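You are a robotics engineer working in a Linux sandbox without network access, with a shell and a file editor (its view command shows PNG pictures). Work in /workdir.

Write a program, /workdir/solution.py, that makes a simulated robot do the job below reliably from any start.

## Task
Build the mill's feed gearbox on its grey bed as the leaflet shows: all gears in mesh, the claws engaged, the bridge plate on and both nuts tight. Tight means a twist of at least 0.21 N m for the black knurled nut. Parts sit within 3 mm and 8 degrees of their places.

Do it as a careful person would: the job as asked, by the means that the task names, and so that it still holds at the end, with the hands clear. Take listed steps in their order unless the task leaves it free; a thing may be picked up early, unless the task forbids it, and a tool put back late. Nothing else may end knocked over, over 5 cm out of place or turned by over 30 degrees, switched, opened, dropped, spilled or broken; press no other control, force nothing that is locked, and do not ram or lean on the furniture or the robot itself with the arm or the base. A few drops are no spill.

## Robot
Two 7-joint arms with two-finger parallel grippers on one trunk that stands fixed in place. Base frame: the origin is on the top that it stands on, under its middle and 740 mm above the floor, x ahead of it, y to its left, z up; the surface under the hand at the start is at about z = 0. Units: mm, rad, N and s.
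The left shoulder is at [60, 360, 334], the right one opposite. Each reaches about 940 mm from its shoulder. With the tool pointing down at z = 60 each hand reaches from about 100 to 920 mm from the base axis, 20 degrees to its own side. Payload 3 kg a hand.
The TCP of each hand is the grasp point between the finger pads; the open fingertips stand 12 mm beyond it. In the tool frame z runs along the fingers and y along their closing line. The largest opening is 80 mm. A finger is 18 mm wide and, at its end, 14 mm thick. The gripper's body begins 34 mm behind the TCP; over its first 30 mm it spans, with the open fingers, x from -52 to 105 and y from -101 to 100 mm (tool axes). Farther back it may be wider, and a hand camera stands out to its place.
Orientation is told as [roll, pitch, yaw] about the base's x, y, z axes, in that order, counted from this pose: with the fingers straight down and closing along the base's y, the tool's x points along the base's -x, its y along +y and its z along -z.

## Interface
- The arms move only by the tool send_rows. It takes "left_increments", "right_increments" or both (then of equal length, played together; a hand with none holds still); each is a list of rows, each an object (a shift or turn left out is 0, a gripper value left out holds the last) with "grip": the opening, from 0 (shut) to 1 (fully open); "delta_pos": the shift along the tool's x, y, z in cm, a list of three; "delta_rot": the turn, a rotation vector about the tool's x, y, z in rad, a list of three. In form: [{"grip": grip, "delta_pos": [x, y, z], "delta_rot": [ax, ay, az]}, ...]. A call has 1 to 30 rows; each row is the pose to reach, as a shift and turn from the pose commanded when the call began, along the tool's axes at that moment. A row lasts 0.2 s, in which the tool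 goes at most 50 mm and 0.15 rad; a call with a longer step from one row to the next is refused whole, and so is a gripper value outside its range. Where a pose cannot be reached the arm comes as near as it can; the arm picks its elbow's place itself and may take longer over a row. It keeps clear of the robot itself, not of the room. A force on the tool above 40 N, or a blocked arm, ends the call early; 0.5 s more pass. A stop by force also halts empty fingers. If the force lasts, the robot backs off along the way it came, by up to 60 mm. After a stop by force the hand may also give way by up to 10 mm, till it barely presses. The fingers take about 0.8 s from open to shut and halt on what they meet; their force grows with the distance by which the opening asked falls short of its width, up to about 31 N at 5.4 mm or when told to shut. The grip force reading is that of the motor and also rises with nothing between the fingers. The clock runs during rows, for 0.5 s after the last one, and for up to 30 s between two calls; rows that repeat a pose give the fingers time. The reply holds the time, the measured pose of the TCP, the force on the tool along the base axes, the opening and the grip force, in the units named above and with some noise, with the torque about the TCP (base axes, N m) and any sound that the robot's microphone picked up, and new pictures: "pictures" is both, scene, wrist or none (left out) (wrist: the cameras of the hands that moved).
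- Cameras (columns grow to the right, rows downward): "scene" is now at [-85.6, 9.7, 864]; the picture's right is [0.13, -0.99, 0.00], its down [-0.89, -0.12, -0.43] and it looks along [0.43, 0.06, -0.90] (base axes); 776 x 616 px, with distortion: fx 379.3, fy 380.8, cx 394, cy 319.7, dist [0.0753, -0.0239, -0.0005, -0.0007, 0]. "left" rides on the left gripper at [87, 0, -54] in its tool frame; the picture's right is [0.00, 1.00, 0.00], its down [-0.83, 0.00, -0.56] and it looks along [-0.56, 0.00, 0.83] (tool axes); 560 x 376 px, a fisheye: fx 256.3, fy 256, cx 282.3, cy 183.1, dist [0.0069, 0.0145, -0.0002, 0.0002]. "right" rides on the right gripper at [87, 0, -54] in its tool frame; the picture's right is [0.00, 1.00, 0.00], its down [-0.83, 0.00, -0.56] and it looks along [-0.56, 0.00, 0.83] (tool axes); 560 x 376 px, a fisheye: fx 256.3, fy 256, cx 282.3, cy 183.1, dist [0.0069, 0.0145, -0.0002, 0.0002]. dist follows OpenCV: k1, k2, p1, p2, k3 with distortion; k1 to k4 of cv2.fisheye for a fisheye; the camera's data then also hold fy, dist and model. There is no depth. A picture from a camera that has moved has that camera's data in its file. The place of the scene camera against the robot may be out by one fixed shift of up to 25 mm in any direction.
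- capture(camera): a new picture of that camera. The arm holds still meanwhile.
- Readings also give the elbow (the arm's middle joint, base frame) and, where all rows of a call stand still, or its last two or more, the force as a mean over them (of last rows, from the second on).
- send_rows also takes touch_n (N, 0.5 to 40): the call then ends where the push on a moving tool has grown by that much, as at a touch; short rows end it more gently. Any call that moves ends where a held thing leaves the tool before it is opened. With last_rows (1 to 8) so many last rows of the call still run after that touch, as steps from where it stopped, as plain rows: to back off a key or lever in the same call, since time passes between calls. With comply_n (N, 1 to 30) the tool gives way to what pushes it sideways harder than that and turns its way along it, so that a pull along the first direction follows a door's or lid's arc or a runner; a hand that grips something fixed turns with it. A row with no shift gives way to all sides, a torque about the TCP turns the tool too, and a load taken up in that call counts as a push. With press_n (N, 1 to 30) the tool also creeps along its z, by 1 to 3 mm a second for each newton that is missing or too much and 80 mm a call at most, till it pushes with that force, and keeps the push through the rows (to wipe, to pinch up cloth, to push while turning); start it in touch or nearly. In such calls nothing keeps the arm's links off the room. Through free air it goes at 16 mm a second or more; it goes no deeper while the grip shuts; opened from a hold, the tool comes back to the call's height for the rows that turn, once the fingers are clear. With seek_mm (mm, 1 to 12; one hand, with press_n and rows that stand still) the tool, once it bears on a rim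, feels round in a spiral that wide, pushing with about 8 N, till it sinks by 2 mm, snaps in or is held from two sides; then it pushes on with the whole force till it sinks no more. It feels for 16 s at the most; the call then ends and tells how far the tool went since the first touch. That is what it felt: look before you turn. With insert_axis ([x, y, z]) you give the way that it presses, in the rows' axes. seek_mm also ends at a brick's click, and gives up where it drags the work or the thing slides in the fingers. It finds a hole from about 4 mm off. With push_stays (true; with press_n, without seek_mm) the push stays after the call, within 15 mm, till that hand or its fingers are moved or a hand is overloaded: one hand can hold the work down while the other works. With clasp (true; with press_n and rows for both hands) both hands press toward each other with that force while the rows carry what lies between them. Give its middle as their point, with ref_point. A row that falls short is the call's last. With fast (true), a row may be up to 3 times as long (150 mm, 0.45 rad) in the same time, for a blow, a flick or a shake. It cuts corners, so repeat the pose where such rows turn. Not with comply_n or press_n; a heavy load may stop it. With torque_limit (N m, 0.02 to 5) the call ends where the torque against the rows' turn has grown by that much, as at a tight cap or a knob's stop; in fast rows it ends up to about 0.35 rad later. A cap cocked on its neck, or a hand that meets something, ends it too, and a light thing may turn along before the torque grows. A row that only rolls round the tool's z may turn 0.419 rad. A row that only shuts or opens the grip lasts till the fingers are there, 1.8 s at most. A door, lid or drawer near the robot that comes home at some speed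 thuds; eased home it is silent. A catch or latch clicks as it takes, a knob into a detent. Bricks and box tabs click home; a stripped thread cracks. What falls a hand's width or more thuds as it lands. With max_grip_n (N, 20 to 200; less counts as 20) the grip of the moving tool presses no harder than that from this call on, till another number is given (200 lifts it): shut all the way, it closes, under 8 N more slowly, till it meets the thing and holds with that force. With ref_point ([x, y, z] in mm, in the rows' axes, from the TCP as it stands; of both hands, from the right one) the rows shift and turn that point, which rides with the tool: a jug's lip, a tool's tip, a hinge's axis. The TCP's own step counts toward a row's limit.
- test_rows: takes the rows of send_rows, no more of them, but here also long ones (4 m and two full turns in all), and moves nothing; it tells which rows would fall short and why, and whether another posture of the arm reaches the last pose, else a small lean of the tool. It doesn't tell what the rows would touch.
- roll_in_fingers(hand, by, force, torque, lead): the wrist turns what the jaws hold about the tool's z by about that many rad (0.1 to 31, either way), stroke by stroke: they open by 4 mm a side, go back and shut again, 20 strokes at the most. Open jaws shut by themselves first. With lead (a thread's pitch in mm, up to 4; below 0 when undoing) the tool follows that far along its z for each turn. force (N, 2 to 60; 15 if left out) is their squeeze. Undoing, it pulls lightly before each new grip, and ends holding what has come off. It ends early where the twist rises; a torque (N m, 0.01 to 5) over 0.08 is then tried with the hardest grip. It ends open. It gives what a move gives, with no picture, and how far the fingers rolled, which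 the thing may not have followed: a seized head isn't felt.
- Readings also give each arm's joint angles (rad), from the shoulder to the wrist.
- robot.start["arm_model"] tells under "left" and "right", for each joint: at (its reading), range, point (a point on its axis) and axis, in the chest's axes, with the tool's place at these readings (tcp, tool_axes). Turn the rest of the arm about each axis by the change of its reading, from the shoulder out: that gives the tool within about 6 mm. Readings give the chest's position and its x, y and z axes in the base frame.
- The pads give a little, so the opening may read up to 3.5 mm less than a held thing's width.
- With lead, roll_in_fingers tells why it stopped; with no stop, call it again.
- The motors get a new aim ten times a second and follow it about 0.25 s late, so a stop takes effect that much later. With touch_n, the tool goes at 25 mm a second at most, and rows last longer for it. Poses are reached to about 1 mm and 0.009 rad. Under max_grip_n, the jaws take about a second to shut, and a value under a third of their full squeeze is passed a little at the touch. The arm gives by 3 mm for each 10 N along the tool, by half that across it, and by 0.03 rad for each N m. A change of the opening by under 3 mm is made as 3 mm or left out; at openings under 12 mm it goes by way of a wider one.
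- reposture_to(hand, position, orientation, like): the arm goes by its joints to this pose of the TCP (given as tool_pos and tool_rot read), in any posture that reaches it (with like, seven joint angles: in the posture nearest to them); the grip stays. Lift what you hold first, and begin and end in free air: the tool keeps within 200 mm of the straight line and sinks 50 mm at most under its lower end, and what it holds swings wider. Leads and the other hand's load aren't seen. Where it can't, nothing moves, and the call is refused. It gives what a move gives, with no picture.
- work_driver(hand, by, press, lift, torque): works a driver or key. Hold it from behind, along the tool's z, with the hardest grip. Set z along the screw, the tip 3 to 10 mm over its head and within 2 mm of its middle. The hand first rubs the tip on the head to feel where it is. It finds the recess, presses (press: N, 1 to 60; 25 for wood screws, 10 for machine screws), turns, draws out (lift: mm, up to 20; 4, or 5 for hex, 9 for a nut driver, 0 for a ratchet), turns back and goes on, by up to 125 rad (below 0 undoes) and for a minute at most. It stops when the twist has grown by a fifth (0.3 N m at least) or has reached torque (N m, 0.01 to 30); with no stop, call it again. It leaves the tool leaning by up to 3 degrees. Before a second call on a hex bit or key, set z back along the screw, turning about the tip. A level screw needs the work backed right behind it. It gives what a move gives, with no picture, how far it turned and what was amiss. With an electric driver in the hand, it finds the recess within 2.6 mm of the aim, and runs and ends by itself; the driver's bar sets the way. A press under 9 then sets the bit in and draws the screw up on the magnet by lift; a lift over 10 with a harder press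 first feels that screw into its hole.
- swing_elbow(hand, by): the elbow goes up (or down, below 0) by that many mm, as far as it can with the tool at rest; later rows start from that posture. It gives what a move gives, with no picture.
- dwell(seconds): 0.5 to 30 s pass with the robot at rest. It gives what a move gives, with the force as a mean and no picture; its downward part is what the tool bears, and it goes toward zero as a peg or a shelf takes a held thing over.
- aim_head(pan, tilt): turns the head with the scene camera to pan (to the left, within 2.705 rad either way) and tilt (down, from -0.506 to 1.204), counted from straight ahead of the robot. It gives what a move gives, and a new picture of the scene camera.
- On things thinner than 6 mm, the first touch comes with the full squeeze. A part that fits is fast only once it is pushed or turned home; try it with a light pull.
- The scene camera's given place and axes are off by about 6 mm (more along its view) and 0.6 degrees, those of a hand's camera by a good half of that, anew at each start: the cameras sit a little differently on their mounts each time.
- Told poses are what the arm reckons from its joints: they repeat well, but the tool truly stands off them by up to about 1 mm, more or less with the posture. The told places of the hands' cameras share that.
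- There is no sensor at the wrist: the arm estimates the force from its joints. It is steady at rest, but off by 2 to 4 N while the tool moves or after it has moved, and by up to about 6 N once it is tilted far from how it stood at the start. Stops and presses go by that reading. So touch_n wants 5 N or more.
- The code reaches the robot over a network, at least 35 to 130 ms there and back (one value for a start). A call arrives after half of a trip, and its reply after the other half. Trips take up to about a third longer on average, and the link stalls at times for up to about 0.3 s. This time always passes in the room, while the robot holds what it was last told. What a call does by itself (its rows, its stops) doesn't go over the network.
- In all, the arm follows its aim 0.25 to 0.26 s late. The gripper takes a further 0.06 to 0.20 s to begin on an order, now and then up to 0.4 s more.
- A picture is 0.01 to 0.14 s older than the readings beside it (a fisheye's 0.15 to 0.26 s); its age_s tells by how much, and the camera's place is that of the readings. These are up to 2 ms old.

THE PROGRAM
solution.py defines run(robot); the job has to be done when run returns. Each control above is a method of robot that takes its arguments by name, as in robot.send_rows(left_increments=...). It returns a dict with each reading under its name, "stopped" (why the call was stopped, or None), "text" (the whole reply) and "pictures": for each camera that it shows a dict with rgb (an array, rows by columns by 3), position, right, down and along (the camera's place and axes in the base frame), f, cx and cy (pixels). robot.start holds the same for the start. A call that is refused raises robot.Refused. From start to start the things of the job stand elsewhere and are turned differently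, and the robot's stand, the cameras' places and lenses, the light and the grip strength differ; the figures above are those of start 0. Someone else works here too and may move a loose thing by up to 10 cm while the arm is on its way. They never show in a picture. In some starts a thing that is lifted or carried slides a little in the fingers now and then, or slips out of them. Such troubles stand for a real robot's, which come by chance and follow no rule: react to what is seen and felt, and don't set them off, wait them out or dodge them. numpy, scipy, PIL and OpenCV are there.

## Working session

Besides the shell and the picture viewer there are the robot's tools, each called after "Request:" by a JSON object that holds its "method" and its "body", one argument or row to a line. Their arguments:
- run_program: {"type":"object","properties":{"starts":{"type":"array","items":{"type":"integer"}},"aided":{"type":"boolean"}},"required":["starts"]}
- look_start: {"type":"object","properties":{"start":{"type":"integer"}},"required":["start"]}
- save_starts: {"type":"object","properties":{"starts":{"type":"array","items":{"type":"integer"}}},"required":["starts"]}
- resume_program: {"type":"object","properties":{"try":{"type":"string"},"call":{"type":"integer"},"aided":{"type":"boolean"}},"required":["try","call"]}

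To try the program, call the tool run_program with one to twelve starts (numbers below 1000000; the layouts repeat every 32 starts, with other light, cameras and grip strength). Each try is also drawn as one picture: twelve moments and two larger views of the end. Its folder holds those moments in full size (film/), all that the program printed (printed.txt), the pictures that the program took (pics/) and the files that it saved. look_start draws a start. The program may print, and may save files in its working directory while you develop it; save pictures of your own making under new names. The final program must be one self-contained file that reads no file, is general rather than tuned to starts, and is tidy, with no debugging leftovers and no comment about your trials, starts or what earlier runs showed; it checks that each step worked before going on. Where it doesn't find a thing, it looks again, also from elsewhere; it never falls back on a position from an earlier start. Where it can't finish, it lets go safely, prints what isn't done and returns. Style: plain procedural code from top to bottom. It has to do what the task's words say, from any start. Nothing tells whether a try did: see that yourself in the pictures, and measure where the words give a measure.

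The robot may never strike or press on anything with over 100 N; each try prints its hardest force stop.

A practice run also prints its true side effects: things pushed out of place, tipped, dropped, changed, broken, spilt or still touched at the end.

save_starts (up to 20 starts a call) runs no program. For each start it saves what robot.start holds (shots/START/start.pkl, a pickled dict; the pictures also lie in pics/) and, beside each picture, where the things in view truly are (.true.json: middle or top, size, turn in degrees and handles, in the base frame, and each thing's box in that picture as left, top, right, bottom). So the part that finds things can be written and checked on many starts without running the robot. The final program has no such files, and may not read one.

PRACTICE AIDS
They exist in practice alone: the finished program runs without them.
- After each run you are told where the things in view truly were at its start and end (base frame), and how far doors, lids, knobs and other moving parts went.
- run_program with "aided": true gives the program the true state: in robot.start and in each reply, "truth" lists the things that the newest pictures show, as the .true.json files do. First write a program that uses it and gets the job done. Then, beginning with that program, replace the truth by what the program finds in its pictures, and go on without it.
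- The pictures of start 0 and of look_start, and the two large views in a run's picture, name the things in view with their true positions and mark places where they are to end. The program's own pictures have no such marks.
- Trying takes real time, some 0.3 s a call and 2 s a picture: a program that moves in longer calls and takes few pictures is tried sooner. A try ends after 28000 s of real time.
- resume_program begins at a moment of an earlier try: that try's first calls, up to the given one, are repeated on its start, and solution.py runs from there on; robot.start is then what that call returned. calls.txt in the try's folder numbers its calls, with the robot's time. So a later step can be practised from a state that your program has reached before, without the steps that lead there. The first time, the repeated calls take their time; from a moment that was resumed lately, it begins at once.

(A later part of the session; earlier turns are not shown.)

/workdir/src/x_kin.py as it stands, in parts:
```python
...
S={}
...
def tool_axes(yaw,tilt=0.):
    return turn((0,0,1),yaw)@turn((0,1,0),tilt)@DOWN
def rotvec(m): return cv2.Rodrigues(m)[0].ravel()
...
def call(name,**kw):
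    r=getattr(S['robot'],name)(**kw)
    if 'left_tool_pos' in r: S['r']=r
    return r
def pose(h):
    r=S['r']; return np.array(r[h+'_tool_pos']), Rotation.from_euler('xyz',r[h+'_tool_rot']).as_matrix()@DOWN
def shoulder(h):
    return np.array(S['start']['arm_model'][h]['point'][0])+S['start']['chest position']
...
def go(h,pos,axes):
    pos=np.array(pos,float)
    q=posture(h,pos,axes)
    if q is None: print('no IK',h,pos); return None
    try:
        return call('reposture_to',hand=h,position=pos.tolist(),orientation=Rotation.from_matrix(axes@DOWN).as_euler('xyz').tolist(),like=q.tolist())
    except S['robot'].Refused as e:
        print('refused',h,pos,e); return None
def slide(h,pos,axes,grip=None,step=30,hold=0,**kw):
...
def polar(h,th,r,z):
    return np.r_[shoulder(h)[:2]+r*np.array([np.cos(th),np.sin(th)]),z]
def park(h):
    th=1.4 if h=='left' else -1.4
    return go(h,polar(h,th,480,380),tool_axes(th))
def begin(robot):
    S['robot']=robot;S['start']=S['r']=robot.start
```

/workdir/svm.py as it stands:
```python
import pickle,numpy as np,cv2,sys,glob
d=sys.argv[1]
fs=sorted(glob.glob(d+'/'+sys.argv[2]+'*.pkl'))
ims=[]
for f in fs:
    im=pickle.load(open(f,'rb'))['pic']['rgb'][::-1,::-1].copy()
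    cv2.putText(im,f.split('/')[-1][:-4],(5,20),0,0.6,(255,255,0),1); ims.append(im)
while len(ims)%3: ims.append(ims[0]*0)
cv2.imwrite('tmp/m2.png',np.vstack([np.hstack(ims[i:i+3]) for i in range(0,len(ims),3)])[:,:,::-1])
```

Request:
{"method": "run_program", "body": {
  "starts": [12,13,14,15,16,17,18,19,21,26,28,30],
  "aided": true
}}

```text
start 12: the program ran to its end; ended at 39 s after 36 calls; force stops 0; side effects: none; picture: runs/008_start12/film.png
truly, at the start (base frame, mm): steel axle middle [263.0, 579.0, 44.0], turned -104.0 degrees; steel axle middle [253.0, 540.0, 44.0], turned -104.0 degrees; flanged bush middle [458.0, 340.0, 24.0], turned 85.0 degrees; steel axle middle [243.0, 501.0, 44.0], turned -104.0 degrees; flanged bush middle [348.0, 641.0, 24.0], turned 150.0 degrees; black gear middle [397.0, -75.0, 21.0], turned -34.0 degrees; steel gear middle [276.0, 10.0, 12.0], turned 14.0 degrees; brass gear middle [44.0, 106.0, 12.0], turned 71.0 degrees; short spacer middle [184.0, 290.0, 12.0], turned 140.0 degrees; cream gear middle [388.0, 18.0, 9.0], turned 17.0 degrees; blue pillar middle [214.0, 377.0, 24.0], turned 112.0 degrees; blue pillar middle [341.0, 460.0, 24.0], turned 9.0 degrees; bridge plate middle [392.0, 287.0, 5.0], turned 91.0 degrees; black knurled nut middle [432.0, 485.0, 9.0], turned -70.0 degrees; black knurled nut middle [177.0, 60.0, 9.0], turned 3.0 degrees; gearbox leaflet middle [607.0, 188.0, 133.0], turned -91.0 degrees
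truly, at the end (base frame, mm): steel axle middle [263.0, 579.0, 44.0], turned -104.0 degrees; flanged bush middle [93.0, 543.0, 24.0], turned -107.0 degrees; steel axle middle [253.0, 540.0, 44.0], turned -104.0 degrees; flanged bush middle [458.0, 340.0, 24.0], turned 85.0 degrees; steel axle middle [243.0, 501.0, 44.0], turned -104.0 degrees; flanged bush middle [348.0, 641.0, 24.0], turned 150.0 degrees; black gear middle [397.0, -75.0, 21.0], turned -34.0 degrees; steel gear middle [276.0, 10.0, 12.0], turned 14.0 degrees; brass gear middle [44.0, 106.0, 12.0], turned 71.0 degrees; short spacer middle [184.0, 290.0, 12.0], turned 140.0 degrees; cream gear middle [388.0, 18.0, 9.0], turned 17.0 degrees; blue pillar middle [214.0, 377.0, 24.0], turned 112.0 degrees; blue pillar middle [341.0, 460.0, 24.0], turned 9.0 degrees; bridge plate middle [392.0, 287.0, 5.0], turned 91.0 degrees; black knurled nut middle [432.0, 485.0, 9.0], turned -70.0 degrees; black knurled nut middle [177.0, 60.0, 9.0], turned 3.0 degrees

start 13: the program ran to its end; ended at 38 s after 36 calls; force stops 0; side effects: none; picture: runs/008_start13/film.png
truly, at the start (base frame, mm): steel axle middle [127.0, 25.0, 44.0], turned -89.0 degrees; flanged bush middle [124.0, 151.0, 24.0], turned 63.0 degrees; steel axle middle [128.0, -15.0, 44.0], turned -89.0 degrees; flanged bush middle [162.0, 101.0, 24.0], turned 50.0 degrees; steel axle middle [129.0, -55.0, 44.0], turned -89.0 degrees; flanged bush middle [178.0, 178.0, 24.0], turned 109.0 degrees; black gear middle [346.0, -308.0, 21.0], turned 125.0 degrees; steel gear middle [208.0, -398.0, 12.0], turned -99.0 degrees; brass gear middle [473.0, -487.0, 12.0], turned 62.0 degrees; short spacer middle [464.0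, -124.0, 12.0], turned 50.0 degrees; cream gear middle [457.0, -353.0, 9.0], turned 153.0 degrees; blue pillar middle [238.0, -5.0, 24.0], turned 109.0 degrees; blue pillar middle [335.0, 31.0, 24.0], turned 177.0 degrees; bridge plate middle [398.0, -59.0, 5.0], turned -89.0 degrees; black knurled nut middle [389.0, 192.0, 9.0], turned -47.0 degrees; black knurled nut middle [139.0, -133.0, 9.0], turned -87.0 degrees
truly, at the end (base frame, mm): steel axle middle [127.0, 25.0, 44.0], turned -89.0 degrees; flanged bush middle [124.0, 151.0, 24.0], turned 63.0 degrees; steel axle middle [128.0, -15.0, 44.0], turned -89.0 degrees; flanged bush middle [162.0, 101.0, 24.0], turned 50.0 degrees; steel axle middle [129.0, -55.0, 44.0], turned -89.0 degrees; flanged bush middle [178.0, 178.0, 24.0], turned 109.0 degrees; black gear middle [346.0, -308.0, 21.0], turned 125.0 degrees; steel gear middle [208.0, -398.0, 12.0], turned -99.0 degrees; brass gear middle [473.0, -487.0, 12.0], turned 62.0 degrees; short spacer middle [464.0, -124.0, 12.0], turned 50.0 degrees; cream gear middle [457.0, -353.0, 9.0], turned 153.0 degrees; blue pillar middle [238.0, -5.0, 24.0], turned 109.0 degrees; blue pillar middle [335.0, 31.0, 24.0], turned 177.0 degrees; bridge plate middle [398.0, -59.0, 5.0], turned -89.0 degrees; black knurled nut middle [389.0, 192.0, 9.0], turned -47.0 degrees; black knurled nut middle [139.0, -133.0, 9.0], turned -87.0 degrees

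start 14: the program ran to its end; ended at 39 s after 36 calls; force stops 0; side effects: none; picture: runs/008_start14/film.png
truly, at the start (base frame, mm): steel axle middle [293.0, 345.0, 44.0], turned -93.0 degrees; flanged bush middle [368.0, 74.0, 24.0], turned -49.0 degrees; steel axle middle [291.0, 305.0, 44.0], turned -93.0 degrees; flanged bush middle [448.0, 356.0, 24.0], turned 70.0 degrees; steel axle middle [289.0, 265.0, 44.0], turned -93.0 degrees; flanged bush middle [220.0, 404.0, 24.0], turned -120.0 degrees; black gear middle [494.0, -154.0, 21.0], turned 98.0 degrees; steel gear middle [391.0, -35.0, 12.0], turned 142.0 degrees; brass gear middle [311.0, -206.0, 12.0], turned 19.0 degrees; short spacer middle [304.0, -323.0, 12.0], turned 20.0 degrees; cream gear middle [224.0, -196.0, 9.0], turned -173.0 degrees; blue pillar middle [132.0, 220.0, 24.0], turned -31.0 degrees; blue pillar middle [494.0, 71.0, 24.0], turned 150.0 degrees; bridge plate middle [88.0, 60.0, 5.0], turned -91.0 degrees; black knurled nut middle [356.0, 193.0, 9.0], turned 27.0 degrees; black knurled nut middle [422.0, -144.0, 9.0], turned -126.0 degrees
truly, at the end (base frame, mm): steel axle middle [293.0, 345.0, 44.0], turned -93.0 degrees; flanged bush middle [368.0, 74.0, 24.0], turned -49.0 degrees; steel axle middle [291.0, 305.0, 44.0], turned -93.0 degrees; flanged bush middle [448.0, 356.0, 24.0], turned 70.0 degrees; steel axle middle [289.0, 265.0, 44.0], turned -93.0 degrees; flanged bush middle [220.0, 404.0, 24.0], turned -120.0 degrees; black gear middle [494.0, -154.0, 21.0], turned 98.0 degrees; steel gear middle [391.0, -35.0, 12.0], turned 142.0 degrees; brass gear middle [311.0, -206.0, 12.0], turned 19.0 degrees; short spacer middle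 [304.0, -323.0, 12.0], turned 20.0 degrees; cream gear middle [224.0, -196.0, 9.0], turned -173.0 degrees; blue pillar middle [132.0, 220.0, 24.0], turned -31.0 degrees; blue pillar middle [494.0, 71.0, 24.0], turned 150.0 degrees; bridge plate middle [88.0, 60.0, 5.0], turned -91.0 degrees; black knurled nut middle [356.0, 193.0, 9.0], turned 27.0 degrees; black knurled nut middle [422.0, -144.0, 9.0], turned -126.0 degrees

start 15: the program ran to its end; ended at 37 s after 36 calls; force stops 0; side effects: none; picture: runs/008_start15/film.png
truly, at the start (base frame, mm): steel axle middle [239.0, 295.0, 44.0], turned -95.0 degrees; flanged bush middle [302.0, 293.0, 24.0], turned -47.0 degrees; steel axle middle [235.0, 255.0, 44.0], turned -95.0 degrees; flanged bush middle [135.0, 255.0, 24.0], turned 64.0 degrees; steel axle middle [232.0, 215.0, 44.0], turned -95.0 degrees; flanged bush middle [387.0, 371.0, 24.0], turned 110.0 degrees; black gear middle [475.0, 5.0, 21.0], turned -35.0 degrees; steel gear middle [173.0, 91.0, 12.0], turned 105.0 degrees; brass gear middle [267.0, -366.0, 12.0], turned 134.0 degrees; short spacer middle [422.0, -79.0, 12.0], turned 14.0 degrees; cream gear middle [159.0, -172.0, 9.0], turned -44.0 degrees; blue pillar middle [462.0, 169.0, 24.0], turned 149.0 degrees; blue pillar middle [406.0, 36.0, 24.0], turned 57.0 degrees; bridge plate middle [470.0, 251.0, 5.0], turned 0.0 degrees; black knurled nut middle [402.0, 146.0, 9.0], turned 157.0 degrees; black knurled nut middle [392.0, -173.0, 9.0], turned -139.0 degrees
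truly, at the end (base frame, mm): steel axle middle [239.0, 295.0, 44.0], turned -95.0 degrees; flanged bush middle [302.0, 293.0, 24.0], turned -47.0 degrees; steel axle middle [235.0, 255.0, 44.0], turned -95.0 degrees; flanged bush middle [135.0, 255.0, 24.0], turned 64.0 degrees; steel axle middle [232.0, 215.0, 44.0], turned -95.0 degrees; flanged bush middle [387.0, 371.0, 24.0], turned 110.0 degrees; black gear middle [475.0, 5.0, 21.0], turned -35.0 degrees; steel gear middle [173.0, 91.0, 12.0], turned 105.0 degrees; brass gear middle [267.0, -366.0, 12.0], turned 134.0 degrees; short spacer middle [422.0, -79.0, 12.0], turned 14.0 degrees; cream gear middle [159.0, -172.0, 9.0], turned -44.0 degrees; blue pillar middle [462.0, 169.0, 24.0], turned 149.0 degrees; blue pillar middle [406.0, 36.0, 24.0], turned 57.0 degrees; bridge plate middle [470.0, 251.0, 5.0], turned 0.0 degrees; black knurled nut middle [402.0, 146.0, 9.0], turned 157.0 degrees; black knurled nut middle [392.0, -173.0, 9.0], turned -139.0 degrees

start 16: the program ran to its end; ended at 39 s after 36 calls; force stops 0; side effects: none; picture: runs/008_start16/film.png
truly, at the start (base frame, mm): steel axle middle [245.0, 340.0, 44.0], turned -90.0 degrees; flanged bush middle [176.0, 18.0, 24.0], turned -101.0 degrees; steel axle middle [245.0, 300.0, 44.0], turned -90.0 degrees; flanged bush middle [120.0, 185.0, 24.0], turned 36.0 degrees; steel axle middle [245.0, 260.0, 44.0], turned -90.0 degrees; flanged bush middle [387.0, 385.0, 24.0], turned -11.0 degrees; black gear middle [98.0, -133.0, 21.0], turned 104.0 degrees; steel gear middle [176.0, -230.0, 12.0], turned 22.0 degrees; brass gear middle [375.0, -169.0, 12.0], turned 57.0 degrees; short spacer middle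 [464.0, -62.0, 12.0], turned -118.0 degrees; cream gear middle [341.0, -279.0, 9.0], turned -25.0 degrees; blue pillar middle [335.0, 383.0, 24.0], turned 178.0 degrees; blue pillar middle [328.0, -22.0, 24.0], turned -124.0 degrees; bridge plate middle [389.0, 11.0, 5.0], turned -82.0 degrees; black knurled nut middle [394.0, 297.0, 9.0], turned 98.0 degrees; black knurled nut middle [455.0, 231.0, 9.0], turned 37.0 degrees
truly, at the end (base frame, mm): steel axle middle [245.0, 340.0, 44.0], turned -90.0 degrees; flanged bush middle [176.0, 18.0, 24.0], turned -101.0 degrees; steel axle middle [245.0, 300.0, 44.0], turned -90.0 degrees; flanged bush middle [120.0, 185.0, 24.0], turned 36.0 degrees; steel axle middle [245.0, 260.0, 44.0], turned -90.0 degrees; flanged bush middle [387.0, 385.0, 24.0], turned -11.0 degrees; black gear middle [98.0, -133.0, 21.0], turned 104.0 degrees; steel gear middle [176.0, -230.0, 12.0], turned 22.0 degrees; brass gear middle [375.0, -169.0, 12.0], turned 57.0 degrees; short spacer middle [464.0, -62.0, 12.0], turned -118.0 degrees; cream gear middle [341.0, -279.0, 9.0], turned -25.0 degrees; blue pillar middle [335.0, 383.0, 24.0], turned 178.0 degrees; blue pillar middle [328.0, -22.0, 24.0], turned -124.0 degrees; bridge plate middle [389.0, 11.0, 5.0], turned -82.0 degrees; black knurled nut middle [394.0, 297.0, 9.0], turned 98.0 degrees; black knurled nut middle [455.0, 231.0, 9.0], turned 37.0 degrees

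start 17: the program ran to its end; ended at 35 s after 36 calls; force stops 0; side effects: none; picture: runs/008_start17/film.png
truly, at the start (base frame, mm): steel axle middle [240.0, 113.0, 44.0], turned -84.0 degrees; flanged bush middle [82.0, 132.0, 24.0], turned 71.0 degrees; steel axle middle [244.0, 73.0, 44.0], turned -84.0 degrees; flanged bush middle [196.0, -142.0, 24.0], turned 113.0 degrees; steel axle middle [248.0, 33.0, 44.0], turned -84.0 degrees; flanged bush middle [353.0, -1.0, 24.0], turned -177.0 degrees; black gear middle [470.0, -368.0, 21.0], turned -22.0 degrees; steel gear middle [161.0, -464.0, 12.0], turned 169.0 degrees; brass gear middle [303.0, -514.0, 12.0], turned 49.0 degrees; short spacer middle [367.0, -445.0, 12.0], turned 64.0 degrees; cream gear middle [250.0, -362.0, 9.0], turned 89.0 degrees; blue pillar middle [129.0, -12.0, 24.0], turned -93.0 degrees; blue pillar middle [180.0, -57.0, 24.0], turned -40.0 degrees; bridge plate middle [354.0, -166.0, 5.0], turned -91.0 degrees; black knurled nut middle [426.0, 73.0, 9.0], turned 89.0 degrees; black knurled nut middle [470.0, -44.0, 9.0], turned 128.0 degrees
truly, at the end (base frame, mm): steel axle middle [240.0, 113.0, 44.0], turned -84.0 degrees; flanged bush middle [82.0, 132.0, 24.0], turned 71.0 degrees; steel axle middle [244.0, 73.0, 44.0], turned -84.0 degrees; flanged bush middle [196.0, -142.0, 24.0], turned 113.0 degrees; steel axle middle [248.0, 33.0, 44.0], turned -84.0 degrees; flanged bush middle [353.0, -1.0, 24.0], turned -177.0 degrees; black gear middle [470.0, -368.0, 21.0], turned -22.0 degrees; steel gear middle [161.0, -464.0, 12.0], turned 169.0 degrees; brass gear middle [303.0, -514.0, 12.0], turned 49.0 degrees; short spacer middle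 [367.0, -445.0, 12.0], turned 64.0 degrees; cream gear middle [250.0, -362.0, 9.0], turned 89.0 degrees; blue pillar middle [129.0, -12.0, 24.0], turned -93.0 degrees; blue pillar middle [180.0, -57.0, 24.0], turned -40.0 degrees; bridge plate middle [354.0, -166.0, 5.0], turned -91.0 degrees; black knurled nut middle [426.0, 73.0, 9.0], turned 89.0 degrees; black knurled nut middle [470.0, -44.0, 9.0], turned 128.0 degrees

start 18: the program ran to its end; ended at 40 s after 36 calls; force stops 0; side effects: none; picture: runs/008_start18/film.png
truly, at the start (base frame, mm): steel axle middle [217.0, 289.0, 44.0], turned -87.0 degrees; flanged bush middle [240.0, 360.0, 24.0], turned 153.0 degrees; steel axle middle [219.0, 249.0, 44.0], turned -87.0 degrees; flanged bush middle [405.0, 180.0, 24.0], turned 164.0 degrees; steel axle middle [221.0, 209.0, 44.0], turned -87.0 degrees; black gear middle [157.0, -80.0, 21.0], turned 44.0 degrees; steel gear middle [288.0, -166.0, 12.0], turned 145.0 degrees; short spacer middle [460.0, 154.0, 12.0], turned -126.0 degrees; cream gear middle [426.0, -133.0, 9.0], turned -177.0 degrees; blue pillar middle [359.0, 281.0, 24.0], turned 147.0 degrees; blue pillar middle [359.0, 362.0, 24.0], turned 15.0 degrees; bridge plate middle [348.0, 97.0, 5.0], turned 95.0 degrees; black knurled nut middle [280.0, 444.0, 9.0], turned -49.0 degrees; black knurled nut middle [400.0, -281.0, 9.0], turned -149.0 degrees; gearbox leaflet middle [633.0, 66.0, 133.0], turned -88.0 degrees; brass thumb nut middle [437.0, 735.0, 9.0], turned 90.0 degrees
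truly, at the end (base frame, mm): flanged bush middle [240.0, 360.0, 24.0], turned 153.0 degrees; flanged bush middle [405.0, 180.0, 24.0], turned 164.0 degrees; black gear middle [157.0, -80.0, 21.0], turned 44.0 degrees; steel gear middle [288.0, -166.0, 12.0], turned 145.0 degrees; short spacer middle [460.0, 154.0, 12.0], turned -126.0 degrees; cream gear middle [426.0, -133.0, 9.0], turned -177.0 degrees; blue pillar middle [359.0, 281.0, 24.0], turned 147.0 degrees; blue pillar middle [359.0, 362.0, 24.0], turned 15.0 degrees; bridge plate middle [348.0, 97.0, 5.0], turned 95.0 degrees; black knurled nut middle [280.0, 444.0, 9.0], turned -49.0 degrees; black knurled nut middle [400.0, -281.0, 9.0], turned -149.0 degrees; brass thumb nut middle [437.0, 735.0, 9.0], turned 90.0 degrees; brass thumb nut middle [367.0, 735.0, 9.0], turned 90.0 degrees; red handwheel middle [402.0, -440.0, 34.0], turned -90.0 degrees; handwheel leaflet middle [631.0, -630.0, 133.0], turned -90.0 degrees; thick washer middle [302.0, 728.0, 3.0], turned -90.0 degrees

start 19: the program ran to its end; ended at 42 s after 36 calls; force stops 0; side effects: none; picture: runs/008_start19/film.png
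truly, at the start (base frame, mm): flanged bush middle [501.0, -9.0, 24.0], turned 67.0 degrees; flanged bush middle [117.0, -132.0, 24.0], turned 36.0 degrees; steel axle middle [129.0, -49.0, 44.0], turned -116.0 degrees; flanged bush middle [416.0, 180.0, 24.0], turned 92.0 degrees; black gear middle [207.0, -504.0, 21.0], turned 151.0 degrees; steel gear middle [226.0, -410.0, 12.0], turned -145.0 degrees; brass gear middle [167.0, -205.0, 12.0], turned -161.0 degrees; short spacer middle [236.0, -323.0, 12.0], turned -137.0 degrees; cream gear middle [442.0, -417.0, 9.0], turned -101.0 degrees; blue pillar middle [356.0, 101.0, 24.0], turned 160.0 degrees; bridge plate middle [365.0, -147.0, 5.0], turned 92.0 degrees; black knurled nut middle [331.0, 159.0, 9.0], turned 167.0 degrees; black knurled nut middle [478.0, -277.0, 9.0], turned -67.0 degrees; gearbox leaflet middle [640.0, -24.0, 133.0], turned -89.0 degrees; red handwheel middle [402.0, -640.0, 34.0], turned -90.0 degrees; graduated dial middle [252.0, -600.0, 10.0], turned -90.0 degrees
truly, at the end (base frame, mm): flanged bush middle [501.0, -9.0, 24.0], turned 67.0 degrees; flanged bush middle [416.0, 180.0, 24.0], turned 92.0 degrees; black gear middle [207.0, -504.0, 21.0], turned 151.0 degrees; steel gear middle [226.0, -410.0, 12.0], turned -145.0 degrees; short spacer middle [236.0, -323.0, 12.0], turned -137.0 degrees; cream gear middle [442.0, -417.0, 9.0], turned -101.0 degrees; blue pillar middle [356.0, 101.0, 24.0], turned 160.0 degrees; bridge plate middle [365.0, -147.0, 5.0], turned 92.0 degrees; black knurled nut middle [331.0, 159.0, 9.0], turned 167.0 degrees; black knurled nut middle [478.0, -277.0, 9.0], turned -67.0 degrees; fixture leaflet middle [635.0, 770.0, 133.0], turned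 -90.0 degrees; brass thumb nut middle [437.0, 535.0, 9.0], turned 90.0 degrees; brass thumb nut middle [367.0, 535.0, 9.0], turned 90.0 degrees; thick washer middle [302.0, 590.0, 3.0], turned -90.0 degrees; locating pin middle [257.0, 710.0, 26.0], turned -90.0 degrees; red handwheel middle [402.0, -640.0, 34.0], turned -90.0 degrees

start 21: the program ran to its end; ended at 37 s after 36 calls; force stops 0; side effects: none; picture: runs/008_start21/film.png
truly, at the start (base frame, mm): steel axle middle [246.0, 811.0, 44.0], turned -87.0 degrees; flanged bush middle [161.0, 703.0, 24.0], turned 12.0 degrees; steel axle middle [249.0, 771.0, 44.0], turned -87.0 degrees; flanged bush middle [127.0, 630.0, 24.0], turned -63.0 degrees; steel axle middle [251.0, 731.0, 44.0], turned -87.0 degrees; flanged bush middle [330.0, 738.0, 24.0], turned -64.0 degrees; steel gear middle [189.0, 290.0, 12.0], turned 164.0 degrees; brass gear middle [103.0, 468.0, 12.0], turned 163.0 degrees; short spacer middle [355.0, 197.0, 12.0], turned -129.0 degrees; cream gear middle [468.0, 521.0, 9.0], turned -89.0 degrees; blue pillar middle [475.0, 594.0, 24.0], turned -55.0 degrees; blue pillar middle [43.0, 745.0, 24.0], turned -152.0 degrees; bridge plate middle [362.0, 540.0, 5.0], turned -103.0 degrees; black knurled nut middle [209.0, 607.0, 9.0], turned 53.0 degrees; black knurled nut middle [403.0, 745.0, 9.0], turned 58.0 degrees; axle stand middle [249.0, 771.0, 10.0], turned -87.0 degrees
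truly, at the end (base frame, mm): steel axle middle [246.0, 811.0, 44.0], turned -87.0 degrees; flanged bush middle [161.0, 703.0, 24.0], turned 12.0 degrees; steel axle middle [249.0, 771.0, 44.0], turned -87.0 degrees; flanged bush middle [127.0, 630.0, 24.0], turned -63.0 degrees; steel axle middle [251.0, 731.0, 44.0], turned -87.0 degrees; flanged bush middle [330.0, 738.0, 24.0], turned -64.0 degrees; steel gear middle [189.0, 290.0, 12.0], turned 164.0 degrees; brass gear middle [103.0, 468.0, 12.0], turned 163.0 degrees; short spacer middle [355.0, 197.0, 12.0], turned -129.0 degrees; cream gear middle [468.0, 521.0, 9.0], turned -89.0 degrees; blue pillar middle [475.0, 594.0, 24.0], turned -55.0 degrees; blue pillar middle [43.0, 745.0, 24.0], turned -152.0 degrees; bridge plate middle [362.0, 540.0, 5.0], turned -103.0 degrees; black knurled nut middle [209.0, 607.0, 9.0], turned 53.0 degrees; black knurled nut middle [403.0, 745.0, 9.0], turned 58.0 degrees; gearbox leaflet middle [632.0, 573.0, 133.0], turned -89.0 degrees

start 26: the program ran to its end; ended at 35 s after 36 calls; force stops 0; side effects: none; picture: runs/008_start26/film.png
truly, at the start (base frame, mm): steel axle middle [247.0, 435.0, 44.0], turned -103.0 degrees; flanged bush middle [109.0, 144.0, 24.0], turned 128.0 degrees; steel axle middle [238.0, 396.0, 44.0], turned -103.0 degrees; flanged bush middle [414.0, 269.0, 24.0], turned 75.0 degrees; steel axle middle [230.0, 357.0, 44.0], turned -103.0 degrees; flanged bush middle [343.0, 268.0, 24.0], turned -98.0 degrees; black gear middle [140.0, -191.0, 21.0], turned -140.0 degrees; steel gear middle [281.0, -60.0, 12.0], turned -173.0 degrees; brass gear middle [289.0, -154.0, 12.0], turned 27.0 degrees; short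 spacer middle [476.0, 88.0, 12.0], turned -48.0 degrees; cream gear middle [391.0, -124.0, 9.0], turned -119.0 degrees; blue pillar middle [456.0, 396.0, 24.0], turned 180.0 degrees; blue pillar middle [459.0, 328.0, 24.0], turned 29.0 degrees; bridge plate middle [387.0, 62.0, 5.0], turned -102.0 degrees; black knurled nut middle [165.0, 313.0, 9.0], turned -98.0 degrees; black knurled nut middle [178.0, 8.0, 9.0], turned 9.0 degrees
truly, at the end (base frame, mm): steel axle middle [247.0, 435.0, 44.0], turned -103.0 degrees; flanged bush middle [109.0, 144.0, 24.0], turned 128.0 degrees; steel axle middle [238.0, 396.0, 44.0], turned -103.0 degrees; flanged bush middle [414.0, 269.0, 24.0], turned 75.0 degrees; steel axle middle [230.0, 357.0, 44.0], turned -103.0 degrees; flanged bush middle [343.0, 268.0, 24.0], turned -98.0 degrees; black gear middle [140.0, -191.0, 21.0], turned -140.0 degrees; steel gear middle [281.0, -60.0, 12.0], turned -173.0 degrees; brass gear middle [289.0, -154.0, 12.0], turned 27.0 degrees; short spacer middle [476.0, 88.0, 12.0], turned -48.0 degrees; cream gear middle [391.0, -124.0, 9.0], turned -119.0 degrees; blue pillar middle [456.0, 396.0, 24.0], turned 180.0 degrees; blue pillar middle [459.0, 328.0, 24.0], turned 29.0 degrees; bridge plate middle [387.0, 62.0, 5.0], turned -102.0 degrees; black knurled nut middle [165.0, 313.0, 9.0], turned -98.0 degrees; black knurled nut middle [178.0, 8.0, 9.0], turned 9.0 degrees

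start 28: the program ran to its end; ended at 36 s after 36 calls; force stops 0; side effects: none; picture: runs/008_start28/film.png
truly, at the start (base frame, mm): flanged bush middle [326.0, 168.0, 24.0], turned 57.0 degrees; black gear middle [237.0, -260.0, 21.0], turned 113.0 degrees; steel gear middle [91.0, -227.0, 12.0], turned 151.0 degrees; brass gear middle [316.0, -320.0, 12.0], turned -79.0 degrees; short spacer middle [474.0, -373.0, 12.0], turned -118.0 degrees; cream gear middle [419.0, -216.0, 9.0], turned 41.0 degrees; blue pillar middle [444.0, 136.0, 24.0], turned -126.0 degrees; blue pillar middle [460.0, 34.0, 24.0], turned 40.0 degrees; bridge plate middle [335.0, -81.0, 5.0], turned -91.0 degrees; black knurled nut middle [408.0, 49.0, 9.0], turned 176.0 degrees; black knurled nut middle [394.0, -349.0, 9.0], turned 28.0 degrees; gearbox leaflet middle [618.0, -9.0, 133.0], turned -94.0 degrees; handwheel leaflet middle [631.0, -730.0, 133.0], turned -90.0 degrees; red handwheel middle [402.0, -540.0, 34.0], turned -90.0 degrees
truly, at the end (base frame, mm): flanged bush middle [326.0, 168.0, 24.0], turned 57.0 degrees; black gear middle [237.0, -260.0, 21.0], turned 113.0 degrees; steel gear middle [91.0, -227.0, 12.0], turned 151.0 degrees; brass gear middle [316.0, -320.0, 12.0], turned -79.0 degrees; short spacer middle [474.0, -373.0, 12.0], turned -118.0 degrees; cream gear middle [419.0, -216.0, 9.0], turned 41.0 degrees; blue pillar middle [444.0, 136.0, 24.0], turned -126.0 degrees; blue pillar middle [460.0, 34.0, 24.0], turned 40.0 degrees; bridge plate middle [335.0, -81.0, 5.0], turned -91.0 degrees; black knurled nut middle [408.0, 49.0, 9.0], turned 176.0 degrees; black knurled nut middle [394.0, -349.0, 9.0], turned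 28.0 degrees; brass thumb nut middle [437.0, 635.0, 9.0], turned 90.0 degrees; brass thumb nut middle [367.0, 635.0, 9.0], turned 90.0 degrees; fixture leaflet middle [636.0, 870.0, 133.0], turned -90.0 degrees; red handwheel middle [402.0, -540.0, 34.0], turned -90.0 degrees; thick washer middle [302.0, 628.0, 3.0], turned -90.0 degrees

start 30: the program ran to its end; ended at 39 s after 36 calls; force stops 0; side effects: none; picture: runs/008_start30/film.png
truly, at the start (base frame, mm): steel axle middle [254.0, 228.0, 44.0], turned -89.0 degrees; flanged bush middle [314.0, 249.0, 24.0], turned 131.0 degrees; steel axle middle [255.0, 188.0, 44.0], turned -89.0 degrees; flanged bush middle [323.0, -107.0, 24.0], turned -91.0 degrees; steel axle middle [256.0, 148.0, 44.0], turned -89.0 degrees; flanged bush middle [189.0, -125.0, 24.0], turned -66.0 degrees; black gear middle [127.0, -29.0, 21.0], turned 59.0 degrees; steel gear middle [456.0, -274.0, 12.0], turned 175.0 degrees; brass gear middle [363.0, -398.0, 12.0], turned -173.0 degrees; cream gear middle [532.0, -384.0, 9.0], turned 93.0 degrees; blue pillar middle [239.0, 73.0, 24.0], turned -2.0 degrees; blue pillar middle [394.0, 253.0, 24.0], turned 53.0 degrees; bridge plate middle [433.0, -15.0, 5.0], turned -118.0 degrees; black knurled nut middle [327.0, 101.0, 9.0], turned -68.0 degrees; black knurled nut middle [293.0, -452.0, 9.0], turned -27.0 degrees; gearbox leaflet middle [635.0, -41.0, 133.0], turned -92.0 degrees
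truly, at the end (base frame, mm): flanged bush middle [314.0, 249.0, 24.0], turned 131.0 degrees; flanged bush middle [323.0, -107.0, 24.0], turned -91.0 degrees; black gear middle [127.0, -29.0, 21.0], turned 59.0 degrees; steel gear middle [456.0, -274.0, 12.0], turned 175.0 degrees; brass gear middle [363.0, -398.0, 12.0], turned -173.0 degrees; cream gear middle [532.0, -384.0, 9.0], turned 93.0 degrees; blue pillar middle [394.0, 253.0, 24.0], turned 53.0 degrees; bridge plate middle [433.0, -15.0, 5.0], turned -118.0 degrees; black knurled nut middle [293.0, -452.0, 9.0], turned -27.0 degrees; brass thumb nut middle [437.0, 585.0, 9.0], turned 90.0 degrees; fixture leaflet middle [635.0, 820.0, 133.0], turned -90.0 degrees; brass thumb nut middle [367.0, 585.0, 9.0], turned 90.0 degrees; red handwheel middle [402.0, -590.0, 34.0], turned -90.0 degrees; thick washer middle [302.0, 640.0, 3.0], turned -90.0 degrees; thick washer middle [302.0, 578.0, 3.0], turned -90.0 degrees; locating pin middle [257.0, 760.0, 26.0], turned -90.0 degrees
```

```bash
cd /workdir; python3 svm.py runs/007_start9 sv_left
```

```text
(no output)
```

View /workdir/tmp/m2.png

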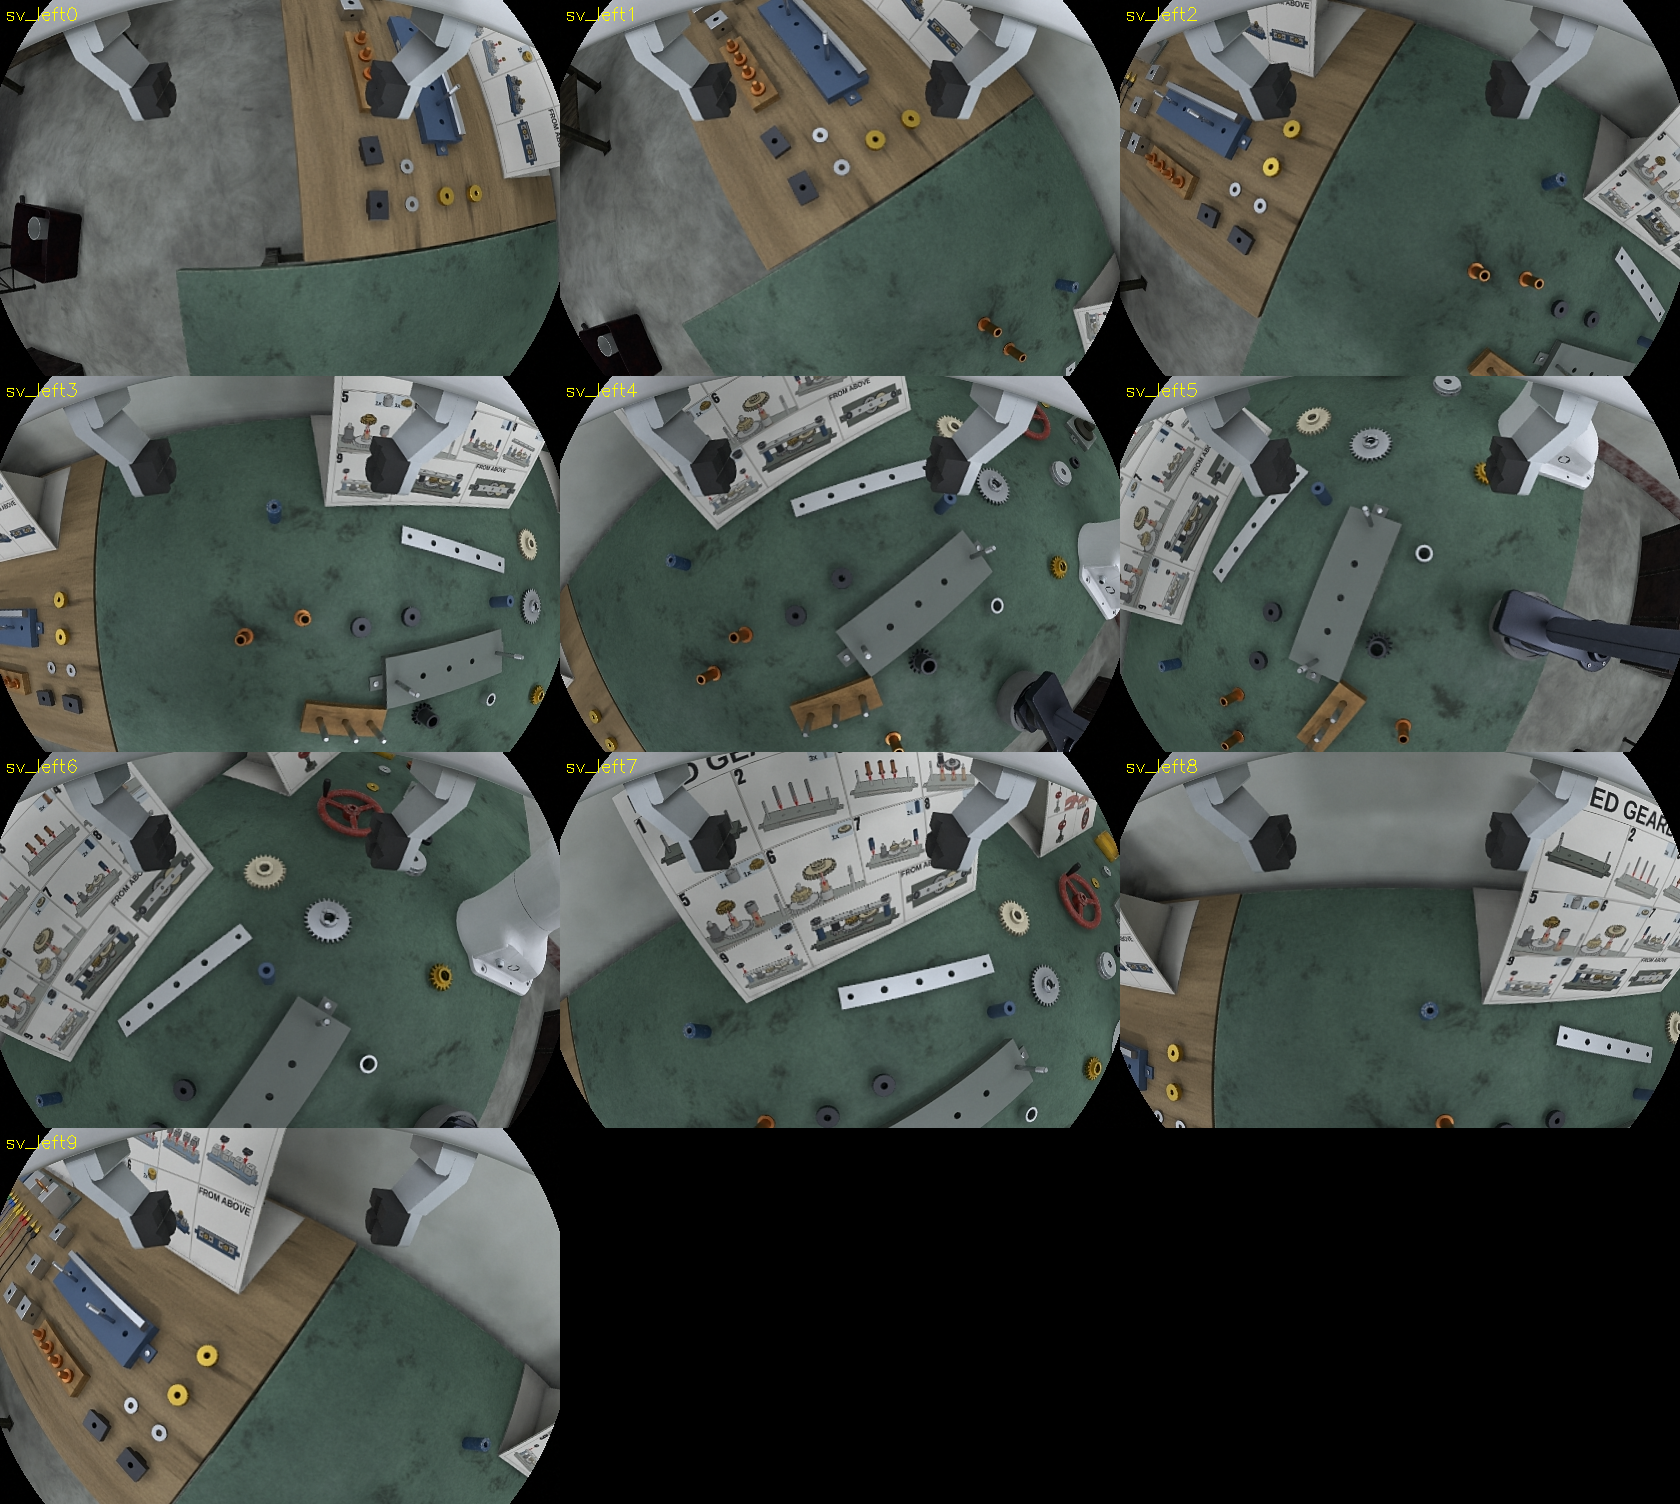

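```bash
cd /workdir
cat > src/x_vis.py <<'E'
import numpy as np, cv2, pickle, glob
def load(f): return pickle.load(open(f,'rb'))
def cam_of(pic,fix=None):
    R=np.array([pic['right'],pic['down'],pic['along']]).T
    u,_,vt=np.linalg.svd(R); R=u@vt
    p=np.array(pic['position'],float)
    if fix is not None:
        p=p+R@fix[:3]; R=R@cv2.Rodrigues(np.array(fix[3:6],float))[0]
    return dict(R=R,p=p,f=np.array([pic['f'],pic['fy']]),c=np.array([pic['cx'],pic['cy']]),k=np.array(pic['dist']),rgb=pic['rgb'])
def project(v,P):
    c=(np.asarray(P,float)-v['p'])@v['R']
    r=np.hypot(c[...,0],c[...,1])+1e-9
    t=np.arctan2(r,c[...,2]);t2=t*t;k=v['k']
    d=t*(1+t2*(k[0]+t2*(k[1]+t2*(k[2]+t2*k[3]))))
    return c[...,:2]*(d/r)[...,None]*v['f']+v['c']
def rays(v,uv):
    m=(np.asarray(uv,float)-v['c'])/v['f']
    d=np.linalg.norm(m,axis=-1)+1e-9;t=d.copy();k=v['k']
    for _ in range(8):
        t2=t*t;t=d/(1+t2*(k[0]+t2*(k[1]+t2*(k[2]+t2*k[3]))))
    return np.concatenate([m*(np.sin(t)/d)[...,None],np.cos(t)[...,None]],-1)@v['R'].T
def on_plane(v,uv,z):
    d=rays(v,uv); return v['p']+d*((z-v['p'][2])/d[...,2])[...,None]
def rect(v,c,z,half,res,img=None,half2=None):
    half2=half2 or half
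    xs=c[0]+np.arange(half,-half,-res);ys=c[1]+np.arange(half2,-half2,-res)
    X,Y=np.meshgrid(xs,ys,indexing='ij')
    uv=project(v,np.dstack([X,Y,X*0+z])).astype(np.float32)
    return cv2.remap(v['rgb'] if img is None else img,uv[...,0],uv[...,1],cv2.INTER_CUBIC)
E
cat > tmp/a.py <<'E'
import sys; sys.path.insert(0,'src')
from x_vis import *
d=load('runs/004_start0/part0.pkl');v=cam_of(d['pictures']['right'])
for uv in [(148,278),(197,283),(251,286)]:
    print(on_plane(v,(559-uv[0],375-uv[1]),24))
d=load('runs/004_start0/part1.pkl');v=cam_of(d['pictures']['right'])
for uv in [(656-560,240),(718-560,245),(798-560,249)]:
    print(on_plane(v,(559-uv[0],375-uv[1]),24))
from scipy.spatial.transform import Rotation
for f in sorted(glob.glob('runs/007_start9/sv*'))[::3]:
    d=load(f);p,R=d['pose'];v=cam_of(d['pic'])
    print((R.T@(v['p']-p)).round(2),Rotation.from_matrix(R.T@v['R']).as_euler('zyx').round(4))
E
python3 tmp/a.py
```

```text
[267.4191182  104.00854738  24.        ]
[267.19107962  52.41050946  24.        ]
[266.92910619   1.82162931  24.        ]
[266.38871312 103.85293048  24.        ]
[266.76692388  53.22710398  24.        ]
[266.66833667   1.97365957  24.        ]
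[ 87.07  -0.84 -51.86] [ 1.5698e+00 -5.9650e-01 -8.0000e-04]
[ 85.19  -1.15 -53.02] [ 1.5711e+00 -5.9740e-01 -4.0000e-04]
[ 85.1   -0.14 -52.57] [ 1.5715e+00 -5.9850e-01  4.0000e-04]
[ 86.23  -2.04 -52.22] [ 1.5723e+00 -5.9750e-01 -1.4000e-03]
[ 87.02   0.56 -53.88] [ 1.571e+00 -5.968e-01  1.000e-03]
[ 87.04   0.72 -53.93] [ 1.5705e+00 -5.9710e-01  2.0000e-04]
```

```bash
cd /workdir; cat >> src/x_kin.py <<'E'
def look(h,name,hold=2):
    r=call('send_rows',**{h+'_increments':[{}]*hold},pictures='wrist')
    pickle.dump({'pic':r['pictures'][h],'truth':r.get('truth'),'pose':pose(h),'r':{k:v for k,v in S['r'].items() if k not in('pictures','truth')},'hand':h},open(name+'.pkl','wb'))
    return r
E
cat src/x_kin.py > solution.py; cat >> solution.py <<'E'
def run(robot):
    begin(robot)
    np.set_printoptions(precision=2,suppress=True)
    park('left')
    c=np.array([267,53,0.])
    for h in ('right','left'):
        k=0
        th=np.arctan2(*(c-shoulder(h))[1::-1]); s=1 if h=='right' else -1
        for z,tilt,psis in ((130,0,(-1.8,-.9,0,.9,1.8,2.7,3.4)),(220,0,(3,1.5,0,-1.5)),(130,.5,(0,1.5,3))):
            for psi in psis:
                if go(h,c+[0,0,z],tool_axes(th+s*psi,tilt)):
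                    a=pose(h)[0]; look(h,f'cal_{h}{k:02d}'); print(h,k,a-c,pose(h)[0]-c)
                k+=1
        R=tool_axes(th)
        go(h,c+[0,0,130],R)
        for d in ([20,0,0],[0,20,0],[0,0,20],[0,0,0]):
            t=c+[0,0,130]+d
            for i in range(3):
                slide(h,t,R); e=pose(h)[0]-t
                call('dwell',seconds=1)
                print('slide',d,e,pose(h)[0]-t,rotvec(pose(h)[1]@R.T)*1000)
        if h=='right':
            for n,p,z in (('steel',(469,13),23),('cream',(357,-55),19),('black',(432,-227),42),('nut',(372,-221),17),('spacer',(241,-96),23),('pillar',(417,114),48),('bush',(502,222),47),('plate',(503,-209),10),('axle',(322,271),82),('stud',(268,-50),100),('brass',(216,-275),24)):
                th=np.arctan2(p[1]+360,p[0]-60)
                p=np.array([*p,z])
                if n!='brass':
                    R=tool_axes(th)
                    go(h,[p[0],p[1],170],R); slide(h,p+[0,0,25+(n=='spacer')*60+(n in('nut','cream','plate'))*15],R); look(h,'cu_'+n+'0'); slide(h,[p[0],p[1],170],R)
                R=tool_axes(th,.6)
                q=p+[0,0,120]-R@[87,0,-54]
                go(h,[q[0],q[1],170],R); slide(h,q+[0,0,(n=='spacer')*50],R); look(h,'cu_'+n+'1'); slide(h,[q[0],q[1],170],R)
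            go(h,polar(h,0,400,300),tool_axes(0))
        park(h)
E
```

```text
(no output)
```

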